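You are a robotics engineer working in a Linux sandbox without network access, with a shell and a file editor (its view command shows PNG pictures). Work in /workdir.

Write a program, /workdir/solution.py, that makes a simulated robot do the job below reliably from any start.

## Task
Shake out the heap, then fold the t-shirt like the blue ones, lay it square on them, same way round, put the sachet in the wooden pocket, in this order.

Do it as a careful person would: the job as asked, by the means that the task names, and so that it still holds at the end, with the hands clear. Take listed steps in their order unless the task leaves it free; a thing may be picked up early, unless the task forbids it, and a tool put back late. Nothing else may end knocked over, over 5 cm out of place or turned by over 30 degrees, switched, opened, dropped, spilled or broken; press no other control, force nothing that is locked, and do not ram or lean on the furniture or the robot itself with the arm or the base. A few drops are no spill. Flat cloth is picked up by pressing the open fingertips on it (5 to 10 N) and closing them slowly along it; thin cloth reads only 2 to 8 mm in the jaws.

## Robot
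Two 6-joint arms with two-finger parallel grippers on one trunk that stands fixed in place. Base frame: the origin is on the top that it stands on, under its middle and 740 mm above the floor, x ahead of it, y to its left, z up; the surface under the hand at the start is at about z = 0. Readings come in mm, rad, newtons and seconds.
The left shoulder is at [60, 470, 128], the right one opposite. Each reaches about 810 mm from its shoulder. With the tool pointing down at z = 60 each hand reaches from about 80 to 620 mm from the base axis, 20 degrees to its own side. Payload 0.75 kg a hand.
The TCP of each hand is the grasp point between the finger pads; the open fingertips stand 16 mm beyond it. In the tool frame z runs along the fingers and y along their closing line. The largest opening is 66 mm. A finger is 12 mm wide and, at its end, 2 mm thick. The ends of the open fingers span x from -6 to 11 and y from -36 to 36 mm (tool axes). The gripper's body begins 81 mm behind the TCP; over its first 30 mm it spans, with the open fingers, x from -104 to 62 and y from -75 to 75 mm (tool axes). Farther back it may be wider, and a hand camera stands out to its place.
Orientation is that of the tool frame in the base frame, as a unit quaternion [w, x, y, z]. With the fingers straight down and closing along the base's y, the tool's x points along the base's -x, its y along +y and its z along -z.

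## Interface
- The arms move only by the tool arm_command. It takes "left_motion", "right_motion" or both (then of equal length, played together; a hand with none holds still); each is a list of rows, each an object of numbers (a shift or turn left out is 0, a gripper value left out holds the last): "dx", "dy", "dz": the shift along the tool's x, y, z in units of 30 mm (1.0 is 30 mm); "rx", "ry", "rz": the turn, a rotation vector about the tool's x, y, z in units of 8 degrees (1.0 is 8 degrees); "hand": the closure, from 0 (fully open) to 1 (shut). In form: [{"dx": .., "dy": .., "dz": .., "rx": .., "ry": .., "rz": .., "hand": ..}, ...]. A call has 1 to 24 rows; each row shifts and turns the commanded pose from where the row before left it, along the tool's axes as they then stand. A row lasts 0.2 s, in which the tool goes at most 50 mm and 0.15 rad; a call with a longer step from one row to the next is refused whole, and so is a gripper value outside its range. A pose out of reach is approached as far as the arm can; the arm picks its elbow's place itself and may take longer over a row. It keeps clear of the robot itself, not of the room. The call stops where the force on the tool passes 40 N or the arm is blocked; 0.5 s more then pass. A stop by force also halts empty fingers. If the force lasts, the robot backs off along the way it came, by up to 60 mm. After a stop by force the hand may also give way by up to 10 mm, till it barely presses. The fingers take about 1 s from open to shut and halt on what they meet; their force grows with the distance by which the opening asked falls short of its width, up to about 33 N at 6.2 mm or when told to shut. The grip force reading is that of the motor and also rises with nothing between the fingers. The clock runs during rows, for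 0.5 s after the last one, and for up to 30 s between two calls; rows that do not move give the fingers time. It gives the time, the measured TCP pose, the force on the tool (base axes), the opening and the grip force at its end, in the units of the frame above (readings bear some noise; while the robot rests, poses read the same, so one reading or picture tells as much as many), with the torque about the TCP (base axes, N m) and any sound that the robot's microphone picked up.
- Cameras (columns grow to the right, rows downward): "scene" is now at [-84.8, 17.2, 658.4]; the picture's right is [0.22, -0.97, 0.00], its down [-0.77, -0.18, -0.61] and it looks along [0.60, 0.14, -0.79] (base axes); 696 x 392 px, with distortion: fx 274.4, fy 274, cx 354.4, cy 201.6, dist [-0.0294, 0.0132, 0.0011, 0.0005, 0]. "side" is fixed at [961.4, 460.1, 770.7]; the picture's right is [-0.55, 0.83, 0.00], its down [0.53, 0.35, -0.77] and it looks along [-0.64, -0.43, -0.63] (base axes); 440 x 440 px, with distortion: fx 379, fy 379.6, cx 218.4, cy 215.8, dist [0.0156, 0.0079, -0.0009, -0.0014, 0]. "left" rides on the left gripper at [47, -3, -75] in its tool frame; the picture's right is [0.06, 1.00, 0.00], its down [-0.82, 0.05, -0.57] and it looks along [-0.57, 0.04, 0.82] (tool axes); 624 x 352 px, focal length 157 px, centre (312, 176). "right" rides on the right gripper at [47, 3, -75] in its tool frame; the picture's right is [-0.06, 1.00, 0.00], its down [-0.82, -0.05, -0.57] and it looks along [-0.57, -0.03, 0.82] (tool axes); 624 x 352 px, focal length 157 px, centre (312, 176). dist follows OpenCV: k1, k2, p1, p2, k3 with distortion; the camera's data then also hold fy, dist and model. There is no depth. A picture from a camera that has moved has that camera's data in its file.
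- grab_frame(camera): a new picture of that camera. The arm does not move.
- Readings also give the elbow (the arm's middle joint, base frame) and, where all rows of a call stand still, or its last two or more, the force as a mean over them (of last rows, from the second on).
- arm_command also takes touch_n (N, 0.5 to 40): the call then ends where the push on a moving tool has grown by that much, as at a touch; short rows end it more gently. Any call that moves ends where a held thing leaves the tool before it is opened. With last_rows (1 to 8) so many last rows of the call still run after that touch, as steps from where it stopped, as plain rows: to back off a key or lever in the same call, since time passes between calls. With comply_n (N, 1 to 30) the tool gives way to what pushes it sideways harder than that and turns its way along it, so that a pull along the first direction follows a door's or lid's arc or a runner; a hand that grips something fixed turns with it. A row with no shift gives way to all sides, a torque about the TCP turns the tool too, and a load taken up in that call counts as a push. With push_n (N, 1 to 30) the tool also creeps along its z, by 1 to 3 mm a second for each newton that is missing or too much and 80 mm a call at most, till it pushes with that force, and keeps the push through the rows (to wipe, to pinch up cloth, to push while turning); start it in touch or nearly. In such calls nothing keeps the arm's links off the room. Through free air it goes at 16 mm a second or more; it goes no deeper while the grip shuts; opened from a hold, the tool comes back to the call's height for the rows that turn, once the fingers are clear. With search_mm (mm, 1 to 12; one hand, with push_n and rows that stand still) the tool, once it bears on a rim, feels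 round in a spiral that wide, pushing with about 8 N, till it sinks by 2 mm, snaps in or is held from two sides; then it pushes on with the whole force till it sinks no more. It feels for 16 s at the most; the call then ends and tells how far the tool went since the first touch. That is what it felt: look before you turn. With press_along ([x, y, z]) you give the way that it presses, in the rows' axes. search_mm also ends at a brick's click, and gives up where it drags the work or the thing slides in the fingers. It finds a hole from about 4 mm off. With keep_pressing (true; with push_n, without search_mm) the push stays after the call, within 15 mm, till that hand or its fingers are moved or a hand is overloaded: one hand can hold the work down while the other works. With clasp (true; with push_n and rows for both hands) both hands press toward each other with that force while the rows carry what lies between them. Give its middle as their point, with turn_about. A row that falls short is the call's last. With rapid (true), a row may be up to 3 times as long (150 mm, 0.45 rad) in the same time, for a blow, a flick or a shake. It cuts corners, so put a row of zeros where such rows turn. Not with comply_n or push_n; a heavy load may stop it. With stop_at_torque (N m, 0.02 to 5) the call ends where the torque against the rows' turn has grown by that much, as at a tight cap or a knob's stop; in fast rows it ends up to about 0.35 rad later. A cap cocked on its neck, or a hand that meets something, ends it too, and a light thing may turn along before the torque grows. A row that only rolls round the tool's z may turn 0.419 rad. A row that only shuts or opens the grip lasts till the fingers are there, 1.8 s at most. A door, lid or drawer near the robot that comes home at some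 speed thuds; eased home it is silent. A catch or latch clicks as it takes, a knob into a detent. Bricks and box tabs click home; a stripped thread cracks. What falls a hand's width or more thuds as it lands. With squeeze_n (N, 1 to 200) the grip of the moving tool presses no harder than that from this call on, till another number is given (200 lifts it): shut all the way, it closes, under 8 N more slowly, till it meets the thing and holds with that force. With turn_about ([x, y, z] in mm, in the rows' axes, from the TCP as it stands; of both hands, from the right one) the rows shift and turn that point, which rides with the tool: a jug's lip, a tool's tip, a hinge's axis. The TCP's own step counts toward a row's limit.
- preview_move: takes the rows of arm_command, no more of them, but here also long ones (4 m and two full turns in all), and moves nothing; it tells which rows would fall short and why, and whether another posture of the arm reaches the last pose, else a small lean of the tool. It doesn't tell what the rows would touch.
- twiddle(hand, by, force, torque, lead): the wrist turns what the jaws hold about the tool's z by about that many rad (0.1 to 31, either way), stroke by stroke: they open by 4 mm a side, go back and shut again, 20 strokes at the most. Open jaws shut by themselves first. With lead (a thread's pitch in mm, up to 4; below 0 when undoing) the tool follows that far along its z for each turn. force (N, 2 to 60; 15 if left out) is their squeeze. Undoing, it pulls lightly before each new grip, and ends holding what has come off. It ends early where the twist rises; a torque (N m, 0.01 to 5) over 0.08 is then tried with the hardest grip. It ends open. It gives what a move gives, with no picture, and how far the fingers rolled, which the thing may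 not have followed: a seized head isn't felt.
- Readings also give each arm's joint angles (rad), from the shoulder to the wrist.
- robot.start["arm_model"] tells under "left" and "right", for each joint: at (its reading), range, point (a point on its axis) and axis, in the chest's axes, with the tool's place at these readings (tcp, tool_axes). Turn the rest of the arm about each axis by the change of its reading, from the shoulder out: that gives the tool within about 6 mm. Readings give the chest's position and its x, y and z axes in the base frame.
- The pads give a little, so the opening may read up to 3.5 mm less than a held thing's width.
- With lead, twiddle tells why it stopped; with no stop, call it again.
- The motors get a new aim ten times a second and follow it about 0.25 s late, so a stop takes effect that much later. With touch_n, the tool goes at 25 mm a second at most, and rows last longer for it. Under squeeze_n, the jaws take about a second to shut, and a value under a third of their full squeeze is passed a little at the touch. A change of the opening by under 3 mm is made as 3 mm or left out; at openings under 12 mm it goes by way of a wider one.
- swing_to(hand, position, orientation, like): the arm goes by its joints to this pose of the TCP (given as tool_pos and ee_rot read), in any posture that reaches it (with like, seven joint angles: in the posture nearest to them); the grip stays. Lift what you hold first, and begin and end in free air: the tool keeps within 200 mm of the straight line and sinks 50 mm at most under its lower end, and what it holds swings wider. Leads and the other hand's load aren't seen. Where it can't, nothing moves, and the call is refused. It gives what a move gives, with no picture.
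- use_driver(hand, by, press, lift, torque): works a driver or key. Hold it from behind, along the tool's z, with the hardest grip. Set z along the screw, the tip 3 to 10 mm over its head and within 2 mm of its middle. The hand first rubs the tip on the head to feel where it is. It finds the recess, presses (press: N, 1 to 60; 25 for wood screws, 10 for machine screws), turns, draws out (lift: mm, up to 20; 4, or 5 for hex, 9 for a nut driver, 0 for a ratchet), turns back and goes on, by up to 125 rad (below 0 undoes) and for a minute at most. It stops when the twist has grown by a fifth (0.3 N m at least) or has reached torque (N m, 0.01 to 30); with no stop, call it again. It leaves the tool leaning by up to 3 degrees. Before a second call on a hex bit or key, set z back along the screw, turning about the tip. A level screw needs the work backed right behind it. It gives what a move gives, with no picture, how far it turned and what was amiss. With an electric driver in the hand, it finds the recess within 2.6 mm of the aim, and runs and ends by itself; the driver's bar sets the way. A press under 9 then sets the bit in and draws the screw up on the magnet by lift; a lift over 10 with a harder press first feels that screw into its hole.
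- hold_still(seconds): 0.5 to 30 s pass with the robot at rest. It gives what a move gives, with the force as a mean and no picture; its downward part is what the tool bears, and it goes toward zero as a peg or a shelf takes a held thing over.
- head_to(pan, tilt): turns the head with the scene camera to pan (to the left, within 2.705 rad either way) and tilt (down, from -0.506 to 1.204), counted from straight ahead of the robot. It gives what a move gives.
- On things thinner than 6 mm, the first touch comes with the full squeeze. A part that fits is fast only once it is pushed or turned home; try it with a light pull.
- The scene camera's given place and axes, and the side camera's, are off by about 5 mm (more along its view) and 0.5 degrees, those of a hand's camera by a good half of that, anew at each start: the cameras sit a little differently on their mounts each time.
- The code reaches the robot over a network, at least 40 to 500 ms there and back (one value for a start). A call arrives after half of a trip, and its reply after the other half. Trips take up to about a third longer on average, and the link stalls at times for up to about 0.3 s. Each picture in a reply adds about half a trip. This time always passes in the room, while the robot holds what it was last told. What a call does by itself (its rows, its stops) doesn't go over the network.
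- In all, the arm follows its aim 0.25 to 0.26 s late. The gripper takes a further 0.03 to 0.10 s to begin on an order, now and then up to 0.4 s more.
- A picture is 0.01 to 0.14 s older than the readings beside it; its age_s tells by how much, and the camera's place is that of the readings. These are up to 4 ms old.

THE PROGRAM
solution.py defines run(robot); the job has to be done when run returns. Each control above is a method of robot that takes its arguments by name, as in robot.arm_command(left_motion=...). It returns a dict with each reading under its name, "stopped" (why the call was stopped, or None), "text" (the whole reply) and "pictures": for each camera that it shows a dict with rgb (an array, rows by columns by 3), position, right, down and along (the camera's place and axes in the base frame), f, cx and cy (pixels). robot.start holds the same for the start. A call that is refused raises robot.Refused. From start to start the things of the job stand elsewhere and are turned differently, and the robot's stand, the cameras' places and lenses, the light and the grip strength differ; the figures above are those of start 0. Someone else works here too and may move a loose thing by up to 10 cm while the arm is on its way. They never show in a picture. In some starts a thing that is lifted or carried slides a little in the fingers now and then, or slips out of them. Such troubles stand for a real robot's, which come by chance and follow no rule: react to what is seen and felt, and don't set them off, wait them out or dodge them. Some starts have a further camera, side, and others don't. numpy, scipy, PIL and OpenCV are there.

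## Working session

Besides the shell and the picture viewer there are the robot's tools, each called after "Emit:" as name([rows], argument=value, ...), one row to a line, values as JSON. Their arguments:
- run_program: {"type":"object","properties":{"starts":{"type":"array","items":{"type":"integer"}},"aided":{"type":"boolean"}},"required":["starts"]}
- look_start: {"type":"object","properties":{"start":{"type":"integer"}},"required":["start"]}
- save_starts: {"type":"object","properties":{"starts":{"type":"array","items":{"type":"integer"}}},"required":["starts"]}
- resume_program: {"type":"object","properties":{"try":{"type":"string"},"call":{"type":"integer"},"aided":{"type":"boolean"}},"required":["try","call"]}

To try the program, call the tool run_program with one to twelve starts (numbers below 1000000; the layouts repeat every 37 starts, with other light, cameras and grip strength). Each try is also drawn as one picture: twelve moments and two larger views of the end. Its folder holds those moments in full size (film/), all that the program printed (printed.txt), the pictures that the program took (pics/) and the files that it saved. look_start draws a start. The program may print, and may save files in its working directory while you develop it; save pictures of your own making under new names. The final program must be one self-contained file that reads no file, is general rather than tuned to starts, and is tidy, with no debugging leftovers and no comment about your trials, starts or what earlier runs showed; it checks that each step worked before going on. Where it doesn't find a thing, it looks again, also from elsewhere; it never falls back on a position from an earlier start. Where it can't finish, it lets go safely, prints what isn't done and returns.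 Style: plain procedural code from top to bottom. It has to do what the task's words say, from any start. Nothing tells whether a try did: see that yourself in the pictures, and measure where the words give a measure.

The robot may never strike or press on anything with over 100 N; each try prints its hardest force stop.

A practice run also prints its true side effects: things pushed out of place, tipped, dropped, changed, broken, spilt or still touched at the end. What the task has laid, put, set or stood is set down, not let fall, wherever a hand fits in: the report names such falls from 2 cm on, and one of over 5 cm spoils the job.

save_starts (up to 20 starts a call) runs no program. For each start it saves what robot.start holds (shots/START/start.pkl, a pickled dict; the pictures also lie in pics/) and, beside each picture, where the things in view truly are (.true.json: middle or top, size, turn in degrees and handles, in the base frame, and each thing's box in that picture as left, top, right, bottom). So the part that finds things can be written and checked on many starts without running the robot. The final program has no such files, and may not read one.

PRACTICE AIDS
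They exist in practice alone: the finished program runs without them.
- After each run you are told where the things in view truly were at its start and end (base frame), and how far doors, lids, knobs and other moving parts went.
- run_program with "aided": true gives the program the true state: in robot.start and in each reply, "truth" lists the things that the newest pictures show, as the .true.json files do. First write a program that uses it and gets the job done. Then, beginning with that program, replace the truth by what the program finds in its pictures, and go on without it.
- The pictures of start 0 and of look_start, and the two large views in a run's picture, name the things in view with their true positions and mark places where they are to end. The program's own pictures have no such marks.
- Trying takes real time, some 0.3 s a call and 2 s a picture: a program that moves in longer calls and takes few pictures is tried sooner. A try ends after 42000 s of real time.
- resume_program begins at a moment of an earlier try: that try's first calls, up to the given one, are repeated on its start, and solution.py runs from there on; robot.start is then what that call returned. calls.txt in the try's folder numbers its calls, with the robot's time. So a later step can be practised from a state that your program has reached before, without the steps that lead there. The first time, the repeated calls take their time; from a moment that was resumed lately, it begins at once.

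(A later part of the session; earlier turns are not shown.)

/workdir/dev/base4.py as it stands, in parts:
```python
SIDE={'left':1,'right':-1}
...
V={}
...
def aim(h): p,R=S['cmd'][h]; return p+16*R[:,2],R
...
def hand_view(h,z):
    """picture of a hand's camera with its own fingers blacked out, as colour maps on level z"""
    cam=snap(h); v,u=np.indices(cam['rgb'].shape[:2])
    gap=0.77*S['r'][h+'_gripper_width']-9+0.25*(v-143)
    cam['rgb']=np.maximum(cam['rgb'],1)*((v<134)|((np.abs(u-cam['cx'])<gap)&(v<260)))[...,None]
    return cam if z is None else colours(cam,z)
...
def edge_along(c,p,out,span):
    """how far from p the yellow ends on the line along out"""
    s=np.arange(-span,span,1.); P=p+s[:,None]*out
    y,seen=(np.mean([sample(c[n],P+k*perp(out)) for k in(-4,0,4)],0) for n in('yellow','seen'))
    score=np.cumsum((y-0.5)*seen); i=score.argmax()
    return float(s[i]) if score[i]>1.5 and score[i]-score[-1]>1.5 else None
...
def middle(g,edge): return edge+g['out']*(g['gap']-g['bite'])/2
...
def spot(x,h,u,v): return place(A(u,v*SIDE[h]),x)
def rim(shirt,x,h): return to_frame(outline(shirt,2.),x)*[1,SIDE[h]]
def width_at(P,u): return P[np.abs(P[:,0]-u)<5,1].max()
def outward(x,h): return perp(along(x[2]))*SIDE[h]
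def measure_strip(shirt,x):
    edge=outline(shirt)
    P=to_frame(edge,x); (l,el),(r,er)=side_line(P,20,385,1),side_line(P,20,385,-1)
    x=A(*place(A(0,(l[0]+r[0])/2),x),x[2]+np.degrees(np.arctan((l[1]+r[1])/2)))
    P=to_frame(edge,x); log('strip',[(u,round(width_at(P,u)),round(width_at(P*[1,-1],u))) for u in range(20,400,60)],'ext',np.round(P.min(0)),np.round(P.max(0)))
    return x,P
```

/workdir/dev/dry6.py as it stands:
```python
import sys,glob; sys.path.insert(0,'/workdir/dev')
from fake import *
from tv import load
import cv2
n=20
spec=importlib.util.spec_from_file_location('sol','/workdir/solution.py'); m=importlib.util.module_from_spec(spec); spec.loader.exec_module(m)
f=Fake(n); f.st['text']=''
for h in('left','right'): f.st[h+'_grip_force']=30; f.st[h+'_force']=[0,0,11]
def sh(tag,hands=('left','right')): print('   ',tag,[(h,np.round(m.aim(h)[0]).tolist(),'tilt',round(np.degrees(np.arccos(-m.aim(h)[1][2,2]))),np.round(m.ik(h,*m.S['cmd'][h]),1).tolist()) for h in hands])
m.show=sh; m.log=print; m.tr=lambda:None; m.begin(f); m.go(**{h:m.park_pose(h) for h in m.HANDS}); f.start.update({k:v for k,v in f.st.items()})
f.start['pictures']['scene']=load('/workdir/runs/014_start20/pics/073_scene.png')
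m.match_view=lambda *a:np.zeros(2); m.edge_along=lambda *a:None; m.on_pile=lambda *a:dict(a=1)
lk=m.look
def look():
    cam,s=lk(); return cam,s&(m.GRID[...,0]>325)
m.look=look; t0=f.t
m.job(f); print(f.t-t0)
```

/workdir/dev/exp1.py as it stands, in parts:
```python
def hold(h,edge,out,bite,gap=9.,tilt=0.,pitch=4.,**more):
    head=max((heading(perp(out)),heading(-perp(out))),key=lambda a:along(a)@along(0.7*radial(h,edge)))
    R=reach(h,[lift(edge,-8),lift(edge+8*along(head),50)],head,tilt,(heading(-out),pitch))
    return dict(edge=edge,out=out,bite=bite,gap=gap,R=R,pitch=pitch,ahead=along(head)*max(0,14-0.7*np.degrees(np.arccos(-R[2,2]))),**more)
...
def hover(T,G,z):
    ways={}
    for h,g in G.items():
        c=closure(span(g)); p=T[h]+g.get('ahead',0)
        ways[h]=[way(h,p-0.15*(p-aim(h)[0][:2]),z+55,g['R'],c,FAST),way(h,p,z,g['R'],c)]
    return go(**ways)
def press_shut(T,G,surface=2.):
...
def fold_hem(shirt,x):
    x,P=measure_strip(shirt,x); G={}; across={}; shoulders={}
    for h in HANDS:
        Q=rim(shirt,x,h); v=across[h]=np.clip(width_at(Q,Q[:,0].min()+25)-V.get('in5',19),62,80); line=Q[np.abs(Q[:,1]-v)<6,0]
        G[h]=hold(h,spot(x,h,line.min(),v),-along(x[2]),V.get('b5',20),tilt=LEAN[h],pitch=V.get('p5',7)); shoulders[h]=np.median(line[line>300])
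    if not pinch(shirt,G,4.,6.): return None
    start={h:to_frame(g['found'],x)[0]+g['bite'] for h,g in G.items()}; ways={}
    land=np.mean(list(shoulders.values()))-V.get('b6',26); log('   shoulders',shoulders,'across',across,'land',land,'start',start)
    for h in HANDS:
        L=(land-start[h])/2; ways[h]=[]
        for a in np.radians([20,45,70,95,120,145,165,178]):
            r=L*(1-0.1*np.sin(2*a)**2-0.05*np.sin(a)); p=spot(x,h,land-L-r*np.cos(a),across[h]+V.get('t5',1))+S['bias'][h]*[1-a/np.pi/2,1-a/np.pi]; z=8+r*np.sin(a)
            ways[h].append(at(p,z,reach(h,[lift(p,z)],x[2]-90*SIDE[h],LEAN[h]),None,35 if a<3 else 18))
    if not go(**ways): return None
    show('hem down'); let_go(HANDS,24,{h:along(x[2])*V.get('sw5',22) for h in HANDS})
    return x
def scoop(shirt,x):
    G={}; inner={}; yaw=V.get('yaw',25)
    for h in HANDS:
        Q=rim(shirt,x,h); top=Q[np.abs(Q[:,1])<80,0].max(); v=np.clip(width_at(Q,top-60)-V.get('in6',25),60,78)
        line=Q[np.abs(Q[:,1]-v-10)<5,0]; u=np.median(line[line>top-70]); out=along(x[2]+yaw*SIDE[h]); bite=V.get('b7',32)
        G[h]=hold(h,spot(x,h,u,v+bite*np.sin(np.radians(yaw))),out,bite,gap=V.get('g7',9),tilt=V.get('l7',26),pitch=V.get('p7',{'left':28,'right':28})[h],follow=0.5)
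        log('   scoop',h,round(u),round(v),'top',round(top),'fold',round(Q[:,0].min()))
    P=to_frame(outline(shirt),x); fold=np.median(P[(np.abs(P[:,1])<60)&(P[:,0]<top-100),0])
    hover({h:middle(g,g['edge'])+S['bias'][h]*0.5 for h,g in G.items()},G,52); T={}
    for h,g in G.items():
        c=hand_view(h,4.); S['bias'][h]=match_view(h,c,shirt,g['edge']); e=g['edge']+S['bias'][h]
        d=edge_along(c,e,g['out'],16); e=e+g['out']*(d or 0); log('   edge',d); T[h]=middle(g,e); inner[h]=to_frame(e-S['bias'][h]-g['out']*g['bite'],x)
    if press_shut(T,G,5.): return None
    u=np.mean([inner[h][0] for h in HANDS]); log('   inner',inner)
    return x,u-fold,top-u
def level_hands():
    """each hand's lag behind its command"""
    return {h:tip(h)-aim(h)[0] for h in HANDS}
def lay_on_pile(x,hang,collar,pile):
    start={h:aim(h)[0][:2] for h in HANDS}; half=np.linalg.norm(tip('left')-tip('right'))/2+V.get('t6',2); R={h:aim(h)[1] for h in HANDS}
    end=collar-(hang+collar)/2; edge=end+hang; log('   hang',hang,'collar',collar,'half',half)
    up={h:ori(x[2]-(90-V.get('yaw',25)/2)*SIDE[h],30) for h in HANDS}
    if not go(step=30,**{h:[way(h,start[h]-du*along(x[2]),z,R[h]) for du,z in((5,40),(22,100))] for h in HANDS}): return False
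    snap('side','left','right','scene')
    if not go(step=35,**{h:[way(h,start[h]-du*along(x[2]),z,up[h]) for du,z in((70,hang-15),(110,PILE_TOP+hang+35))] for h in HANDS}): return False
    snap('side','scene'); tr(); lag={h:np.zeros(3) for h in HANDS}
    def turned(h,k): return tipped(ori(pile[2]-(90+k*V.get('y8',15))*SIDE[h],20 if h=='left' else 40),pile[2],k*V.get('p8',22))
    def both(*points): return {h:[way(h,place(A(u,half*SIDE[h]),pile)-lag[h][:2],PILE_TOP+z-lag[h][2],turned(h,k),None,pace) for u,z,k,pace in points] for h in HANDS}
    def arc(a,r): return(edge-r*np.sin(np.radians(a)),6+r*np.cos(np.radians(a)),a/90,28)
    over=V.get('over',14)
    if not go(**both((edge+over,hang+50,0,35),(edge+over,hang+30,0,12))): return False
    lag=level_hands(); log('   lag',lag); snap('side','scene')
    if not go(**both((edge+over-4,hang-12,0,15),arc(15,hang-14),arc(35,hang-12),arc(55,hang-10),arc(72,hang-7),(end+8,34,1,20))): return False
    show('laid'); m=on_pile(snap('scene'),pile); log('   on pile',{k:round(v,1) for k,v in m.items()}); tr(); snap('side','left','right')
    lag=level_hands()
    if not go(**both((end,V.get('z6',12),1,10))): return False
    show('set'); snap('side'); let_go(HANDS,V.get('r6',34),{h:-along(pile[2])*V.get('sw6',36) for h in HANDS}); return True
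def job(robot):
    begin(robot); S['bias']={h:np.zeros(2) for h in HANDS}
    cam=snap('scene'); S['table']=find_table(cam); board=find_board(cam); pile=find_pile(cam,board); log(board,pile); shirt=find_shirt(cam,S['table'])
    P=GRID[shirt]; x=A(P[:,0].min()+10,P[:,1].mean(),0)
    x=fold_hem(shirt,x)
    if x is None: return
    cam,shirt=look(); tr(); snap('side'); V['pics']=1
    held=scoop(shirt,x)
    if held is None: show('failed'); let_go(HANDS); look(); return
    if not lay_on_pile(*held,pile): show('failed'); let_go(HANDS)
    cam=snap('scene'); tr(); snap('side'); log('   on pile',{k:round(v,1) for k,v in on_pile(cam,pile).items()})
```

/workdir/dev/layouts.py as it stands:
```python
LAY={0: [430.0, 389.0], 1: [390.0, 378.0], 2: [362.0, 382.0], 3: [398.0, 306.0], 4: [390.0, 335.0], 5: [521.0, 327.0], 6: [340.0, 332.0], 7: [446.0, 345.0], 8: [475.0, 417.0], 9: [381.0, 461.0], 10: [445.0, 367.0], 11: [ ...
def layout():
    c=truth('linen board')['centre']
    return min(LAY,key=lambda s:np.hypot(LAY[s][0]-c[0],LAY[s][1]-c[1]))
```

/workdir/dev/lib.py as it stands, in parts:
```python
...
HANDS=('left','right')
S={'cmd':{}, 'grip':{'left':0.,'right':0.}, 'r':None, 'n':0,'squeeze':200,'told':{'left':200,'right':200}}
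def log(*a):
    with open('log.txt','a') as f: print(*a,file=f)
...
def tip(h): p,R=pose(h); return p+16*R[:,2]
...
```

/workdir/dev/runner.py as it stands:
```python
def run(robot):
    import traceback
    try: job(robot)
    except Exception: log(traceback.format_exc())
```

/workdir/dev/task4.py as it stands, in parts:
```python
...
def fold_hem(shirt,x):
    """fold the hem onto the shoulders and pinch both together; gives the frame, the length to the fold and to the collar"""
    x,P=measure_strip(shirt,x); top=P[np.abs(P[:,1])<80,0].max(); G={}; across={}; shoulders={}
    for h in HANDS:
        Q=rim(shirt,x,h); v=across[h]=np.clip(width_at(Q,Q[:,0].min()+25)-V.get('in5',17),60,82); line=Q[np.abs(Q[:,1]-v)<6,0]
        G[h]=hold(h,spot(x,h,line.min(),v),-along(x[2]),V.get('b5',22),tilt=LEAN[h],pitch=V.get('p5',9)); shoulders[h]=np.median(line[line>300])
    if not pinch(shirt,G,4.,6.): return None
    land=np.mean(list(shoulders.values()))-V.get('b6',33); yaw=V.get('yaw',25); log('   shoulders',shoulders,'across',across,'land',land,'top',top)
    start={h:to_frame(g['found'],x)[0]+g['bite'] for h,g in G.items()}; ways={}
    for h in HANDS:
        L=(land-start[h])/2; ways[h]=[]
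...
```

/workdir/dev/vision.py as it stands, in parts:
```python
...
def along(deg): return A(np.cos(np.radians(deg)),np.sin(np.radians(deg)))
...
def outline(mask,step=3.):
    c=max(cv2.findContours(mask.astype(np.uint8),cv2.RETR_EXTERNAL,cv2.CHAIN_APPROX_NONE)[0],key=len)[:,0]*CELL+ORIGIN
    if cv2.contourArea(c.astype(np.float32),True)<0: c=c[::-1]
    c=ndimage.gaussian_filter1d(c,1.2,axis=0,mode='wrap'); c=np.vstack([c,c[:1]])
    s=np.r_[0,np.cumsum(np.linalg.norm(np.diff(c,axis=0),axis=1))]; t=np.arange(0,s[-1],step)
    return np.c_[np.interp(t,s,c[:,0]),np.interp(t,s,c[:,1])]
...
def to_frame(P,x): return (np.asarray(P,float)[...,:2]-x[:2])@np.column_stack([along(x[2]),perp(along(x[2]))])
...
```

View /workdir/view/m.png

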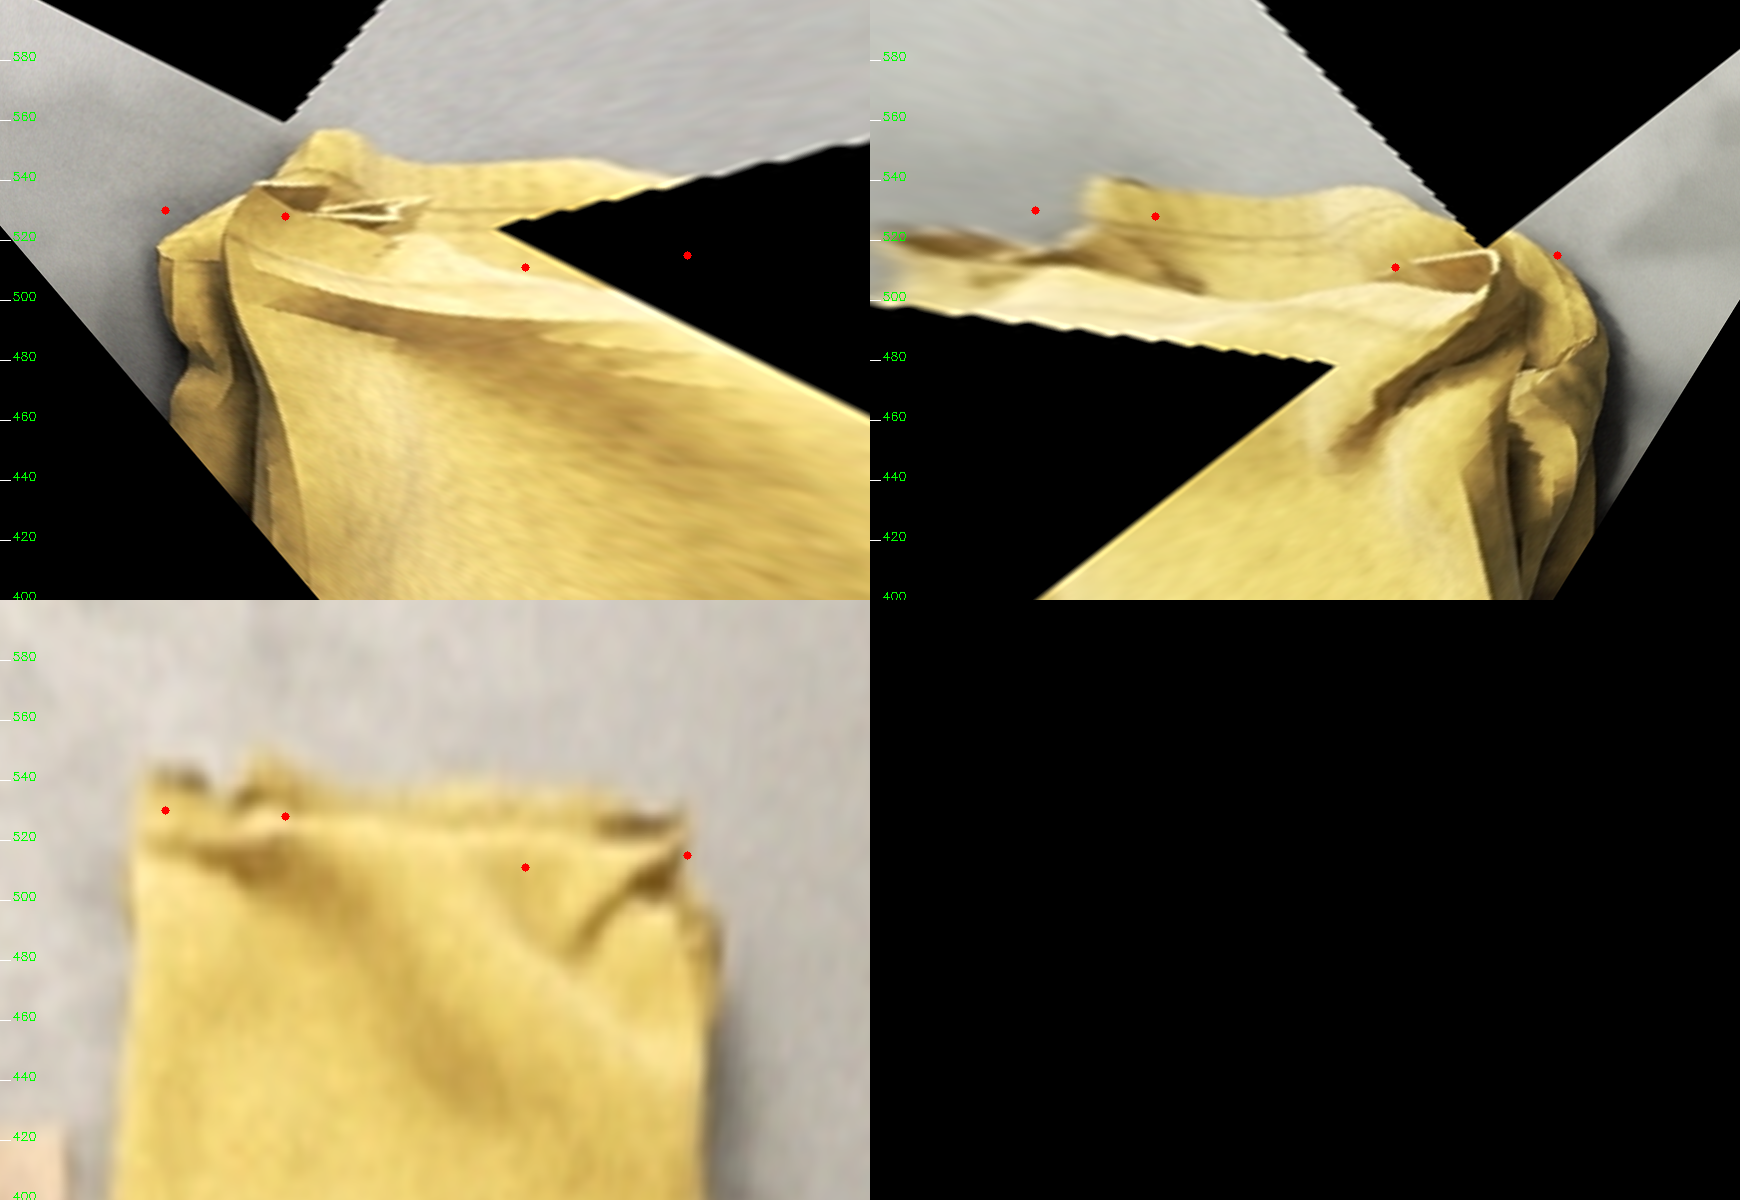

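```bash
cd /workdir; python3 - <<'E'
s=open('dev/exp1.py').read()
a=s.index('def scoop'); b=s.index('def level_hands')
s=s[:a]+'''def scoop_at(h,x,u,v,bite):
    out=along(x[2]+V.get('yaw',25)*SIDE[h])
    return hold(h,spot(x,h,u,v)+out*bite,out,bite,gap=V.get('g7',8),tilt=V.get('l7',26),pitch=V.get('p7',{'left':26,'right':26})[h],follow=V.get('f7',0.5))
def scoop(shirt,x,top):
    P=to_frame(outline(shirt),x); fold=np.median(P[(np.abs(P[:,1])<60)&(P[:,0]<top-100),0]); bite=V.get('b7',35)
    half={h:width_at(rim(shirt,x,h),top-85) for h in HANDS}; log('   top',top,'fold',fold,'half',half)
    G={h:scoop_at(h,x,top-54,half[h]-28,bite) for h in HANDS}; todo=dict(G)
    for attempt in range(3):
        hover({h:middle(g,g['edge']) for h,g in todo.items()},todo,64)
        for h in todo:
            c=hand_view(h,3.); d=[edge_along(c,spot(x,h,top-du,half[h]),outward(x,h),30) for du in(48,60,72,84)]; log('   side',h,d); d=[k for k in d if k is not None]
            v=half[h]-28+np.clip(min(d) if d else 0,-14,10); g=scoop_at(h,x,top-54,v,bite); d=edge_along(c,g['edge'],g['out'],35); log('   edge',d,'v',v)
            g['edge']=g['edge']+g['out']*(d or 0); G[h]=todo[h]=g
        todo=press_shut({h:middle(g,g['edge']) for h,g in todo.items()},todo,5.)
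        if not todo: break
        bite+=5
    else: return None
    u=np.mean([to_frame(g['edge']-g['out']*(g['bite']-4),x)[0] for g in G.values()])
    return x,u-fold,top-u
'''+s[b:]
s=s.replace("x,P=measure_strip(shirt,x); G={}","x,P=measure_strip(shirt,x); top=P[np.abs(P[:,1])<80,0].max(); G={}")
s=s.replace("    return x\ndef scoop_at","    return x,top\ndef scoop_at").replace("V.get('b6',26)","V.get('b6',32)")
s=s.replace("+S['bias'][h]*[1-a/np.pi/2,1-a/np.pi]","+S['bias'][h]+(common-S['bias'][h])*a/np.pi").replace("ways={}\n    land","ways={}; common=(S['bias']['left']+S['bias']['right'])/4\n    land")
s=s.replace("""    x=fold_hem(shirt,x)
    if x is None: return
""","""    x,top=fold_hem(shirt,x)
""").replace("scoop(shirt,x)\n","scoop(shirt,x,top)\n")
s=s.replace("half=np.linalg.norm(tip('left')-tip('right'))/2+V.get('t6',2)","half=np.linalg.norm(aim('left')[0]-aim('right')[0])/2+V.get('t6',2)")
open('dev/exp1.py','w').write(s)
E
dev/mk.sh dev/layouts.py dev/vision.py dev/base4.py dev/task4.py dev/exp1.py dev/runner.py; python3 dev/dry6.py | cut -c1-220 | tail -16
```

```text
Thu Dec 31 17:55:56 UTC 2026
    hem down [('left', [498.0, 40.0, 14.0], 'tilt', 30, [-0.6, 0.8, 1.1, -0.5, 1.0, 1.1]), ('right', [503.0, -106.0, 14.0], 'tilt', 22, [0.6, 0.7, 1.2, 0.4, 1.1, -1.2])]
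   top 429.3175996093636 fold 208.14663806221938 half {'left': np.float64(94.05750650626142), 'right': np.float64(94.30349108184792)}
   side left [None, None, None, None]
   edge None v 66.05750650626142
   side right [None, None, None, None]
   edge None v 66.30349108184792
   lag {'left': array([ 0.,  0., -0.]), 'right': array([-0.,  0., -0.])}
    down [('left', [509.0, 42.0, 6.0], 'tilt', 39, [-0.6, 0.9, 1.0, -0.7, 1.1, 0.7]), ('right', [514.0, -110.0, 6.0], 'tilt', 36, [0.4, 0.9, 1.0, 0.7, 1.2, -0.8])]
    pinch [('left', [490.0, 32.0, 0.0], 'tilt', 39, [-0.6, 0.9, 1.1, -0.7, 1.0, 0.7]), ('right', [494.0, -102.0, 0.0], 'tilt', 36, [0.5, 0.8, 1.2, 0.7, 1.2, -0.9])]
   hang 170.79619269529087 collar 50.37476885185333 half 69.16186078352933
   lag {'left': array([0.00000000e+00, 2.27373675e-13, 0.00000000e+00]), 'right': array([-1.13686838e-13,  3.12638804e-13, -1.70530257e-13])}
    laid [('left', [244.0, 265.0, 84.0], 'tilt', 25, [-0.8, -0.5, 2.5, -0.0, 0.6, 1.1]), ('right', [247.0, 127.0, 84.0], 'tilt', 39, [1.2, 0.5, 1.4, 0.2, 0.5, -0.9])]
   on pile {'a': 1}
    set [('left', [236.0, 265.0, 62.0], 'tilt', 25, [-0.9, -0.4, 2.6, -0.0, 0.5, 1.0]), ('right', [239.0, 127.0, 62.0], 'tilt', 39, [1.3, 0.6, 1.4, 0.2, 0.5, -0.9])]
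   on pile {'a': 1}
47.79999999999996
```

```bash
cd /workdir; sed -i "s/V.get('t6',2)/V.get('t6',6)/" dev/exp1.py; dev/mk.sh dev/layouts.py dev/vision.py dev/base4.py dev/task4.py dev/exp1.py dev/runner.py
```

```text
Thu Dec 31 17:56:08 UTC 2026
```

Emit:
resume_program(try="014_start20", call=59, aided=true)

```text
start 20: the program ran to its end; ended at 155 s after 44 calls; force stops 0; side effects: linen board was pushed out of place; picture: runs/016_start20/film.png
truly, at the start (base frame, mm): yellow t-shirt middle [466.0, 116.0, 32.0], its own corners (two of the hem, then the upper outer ends) [[540.0, 143.0, 1.0], [473.0, 115.0, 1.0], [391.0, 197.0, 1.0], [540.0, 58.0, 1.0]], the middle of its top edge [379.0, 114.0, 5.0], 20% lying open; sachet middle [488.0, -344.0, 11.0], turned 108.0 degrees; wooden pocket top [342.0, 379.0, 8.0], turned 109.0 degrees; linen board middle [465.0, 420.0, 13.0], turned 109.0 degrees; folded blue t-shirt middle [511.0, 433.0, 39.0], turned 109.0 degrees; folded blue t-shirt middle [507.0, 435.0, 18.0], turned 108.0 degrees
truly, at the end (base frame, mm): yellow t-shirt middle [337.0, 181.0, 69.0], its own corners (two of the hem, then the upper outer ends) [[224.0, 166.0, 71.0], [226.0, 232.0, 79.0], [321.0, 184.0, 64.0], [313.0, 204.0, 56.0]], the middle of its top edge [292.0, 111.0, 80.0], 27% lying open; sachet middle [488.0, -344.0, 11.0], turned 108.0 degrees; wooden pocket top [124.0, 191.0, 8.0], turned 91.0 degrees; folded blue t-shirt middle [302.0, 193.0, 39.0], turned 92.0 degrees; linen board middle [253.0, 194.0, 13.0], turned 91.0 degrees; folded blue t-shirt middle [298.0, 196.0, 18.0], turned 90.0 degrees
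```

```bash
cd /workdir; ls -la --time-style=full-iso runs/016_start20/log.txt; cat runs/016_start20/log.txt | cut -c1-240 | tail -48; ls runs/016_start20/pics | grep png | tr '\n' ' '; python3 dev/sheet.py runs/016_start20 $(ls runs/016_start20/pics | grep png | cut -c1-3 | tail -n +4)
```

```text
-rw-r--r-- 1 agent agent 4450 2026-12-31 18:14:12.790249094 +0000 runs/016_start20/log.txt
[120.27923419 195.41485214   1.25737552] [297.28050163 197.29934762   1.25737552]
strip [(20, 93, 89), (80, 91, 91), (140, 93, 97), (200, 95, 97), (260, 93, 92), (320, 93, 89), (380, 95, 95)] ext [-10. -98.] [429.  96.]
   match left [12.  2.] miss 50 of 2228
   side, edge [None, 0.0]
   match right [ 4. -2.] miss 60 of 2063
   side, edge [None, -4.0]
   lag {'left': array([ 6.1, -0.5,  7.2]), 'right': array([-0.2,  1.1,  2.9])}
[down] t=114.9 stop=None
    l p=[127.2  37.8  18. ] err=[10.  -0.6 11. ] ang=[-0.5 -1.5  0.2] F=[0.8, 10.1, 15.2] w=29.2 g=0.1
    r p=[ 126.  -124.6   18.1] err=[0.  3.6 5.2] ang=[ 0.6 -0.9  0.5] F=[0.4, 0.3, 7.9] w=29.2 g=0.7
[pinch] t=117.7 stop=None
    l p=[131.4  36.8  18.2] err=[ 4.1 -2.  11.2] ang=[-1.1 -1.2 -0.2] F=[-4.4, 2.2, 9.1] w=3.4 g=32.8
    r p=[ 133.  -123.1   18.9] err=[-3.1  4.8  7.9] ang=[ 1.3 -0.8  0.5] F=[-5.8, -1.3, 16.2] w=1.9 g=32.7
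   shoulders {'left': np.float64(414.78932710348886), 'right': np.float64(417.4921538507371)} across {'left': np.float64(74.03813677682021), 'right': np.float64(70.21620247279989)} land 384.140740477113 start {'left': np.float64(12.32995289
[hem down] t=122.8 stop=None
    l p=[504.4  51.7  36.1] err=[1.7 3.3 7.8] ang=[ 0.2 -0.3  0.2] F=[-6.3, 4.7, 2.9] w=3.4 g=33.2
    r p=[ 502.2 -112.3   27.6] err=[-5.8 -0.5 -1.6] ang=[-0.8  0.5  0.5] F=[-6.0, -3.9, 1.5] w=1.9 g=33.3
   truth {'centre': [418.0, -37.0, 13.0], 'corners': [[326.0, 52.0, 17.0], [326.0, -135.0, 22.0], [514.0, -125.0, 27.0], [521.0, 58.0, 25.0]], 'top_z': 36.0, 'own_corners': [[516.0, -75.0, 12.0], [524.0, 20.0, 9.0], [430.0, -58.0, 7.0], [44
   top 429.49073267673066 fold 201.34773970618838 half {'left': np.float64(102.09358084331747), 'right': np.float64(93.97629878300118)}
   side left [-4.0, -7.0, -16.0, -12.0]
   edge -1.0 v 60.09358084331747
   side right [-6.0, 1.0, 4.0, 2.0]
   edge -9.0 v 59.976298783001184
   lag {'left': array([ 7.1,  4.2, 10.4]), 'right': array([ 1.1, -0.5,  3.6])}
[down] t=131.8 stop=None
    l p=[515.7  46.9  32.7] err=[11.4  5.7 22.8] ang=[-0.7 -0.7  1.1] F=[-2.1, 8.4, 18.0] w=47.0 g=0.0
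    r p=[ 509.4 -109.6   25. ] err=[ 1.8 -0.5  9.9] ang=[ 0.4 -0.4 -0.3] F=[1.8, -4.3, 15.1] w=46.6 g=0.0
[pinch] t=134.0 stop=None
    l p=[504.7  37.3  26.3] err=[19.6  5.8 21.9] ang=[-1.5 -1.6  1.9] F=[8.5, -0.6, 13.8] w=4.6 g=33.0
    r p=[ 495.6 -101.6   18.4] err=[ 7.7 -0.9  8.8] ang=[ 1.  -0.6 -0.9] F=[9.6, 2.6, 10.4] w=5.7 g=32.5
   hang 173.2366851835055 collar 54.90630778703678 half 62.73477339713252
   truth {'centre': [370.0, -60.0, 139.0], 'corners': [[284.0, -136.0, 91.0], [423.0, -132.0, 153.0], [450.0, -34.0, 88.0], [373.0, 46.0, 192.0]], 'top_z': 266.0, 'own_corners': [[388.0, -67.0, 242.0], [405.0, 5.0, 249.0], [373.0, -69.0, 14
   lag {'left': array([ 4.01460679, -0.46956368, -3.58276007]), 'right': array([-4.47783553,  0.45161881, -6.63614288])}
[laid] t=144.8 stop=None
    l p=[239.8 265.8 104.9] err=[3.5 1.2 2.8] ang=[ 0.  -0.1  0.6] F=[2.6, -2.2, 1.0] w=4.4 g=33.0
    r p=[247.8 121.2  85.1] err=[ -2.3  -1.8 -17.9] ang=[-1.5  0.5 -0.3] F=[2.8, 7.9, 0.8] w=5.2 g=33.2
   on pile {'collar': np.float64(-56.6), 'far': np.float64(158.8), 'near_v': np.float64(42.1), 'far_v': np.float64(6.8), 'width': np.float64(144.5)}
   truth {'centre': [342.0, 181.0, 72.0], 'corners': [[247.0, 106.0, 95.0], [392.0, 93.0, 99.0], [426.0, 264.0, 83.0], [248.0, 283.0, 100.0]], 'top_z': 112.0, 'own_corners': [[253.0, 163.0, 87.0], [255.0, 242.0, 109.0], [325.0, 183.0, 65.0]
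[set] t=146.5 stop=None
    l p=[233.9 263.3  81.5] err=[5.1 0.7 7.9] ang=[-0.5 -0.9  0.7] F=[0.9, 0.9, 3.7] w=4.4 g=33.1
    r p=[240.4 123.5  81.5] err=[  0.5  -2.  -11. ] ang=[-0.9 -0.  -0.1] F=[2.1, 5.4, 1.3] w=5.5 g=33.2
   truth {'centre': [337.0, 181.0, 69.0], 'corners': [[217.0, 104.0, 74.0], [386.0, 94.0, 97.0], [423.0, 264.0, 84.0], [210.0, 274.0, 67.0]], 'top_z': 110.0, 'own_corners': [[224.0, 166.0, 71.0], [226.0, 232.0, 79.0], [321.0, 184.0, 64.0], 
   on pile {'collar': np.float64(-91.7), 'far': np.float64(153.9), 'near_v': np.float64(7.2), 'far_v': np.float64(-0.6), 'width': np.float64(191.2)}
078_scene.png 080_left.png 081_right.png 089_scene.png 090_side.png 092_left.png 093_right.png 096_side.png 097_left.png 098_right.png 101_side.png 102_left.png 103_right.png 105_side.png 106_left.png 107_right.png 108_scene.png 110_side.png 111_scene.png 113_side.png 114_scene.png 116_scene.png 117_side.png 118_left.png 119_right.png 121_side.png 124_scene.png 125_side.png 
```

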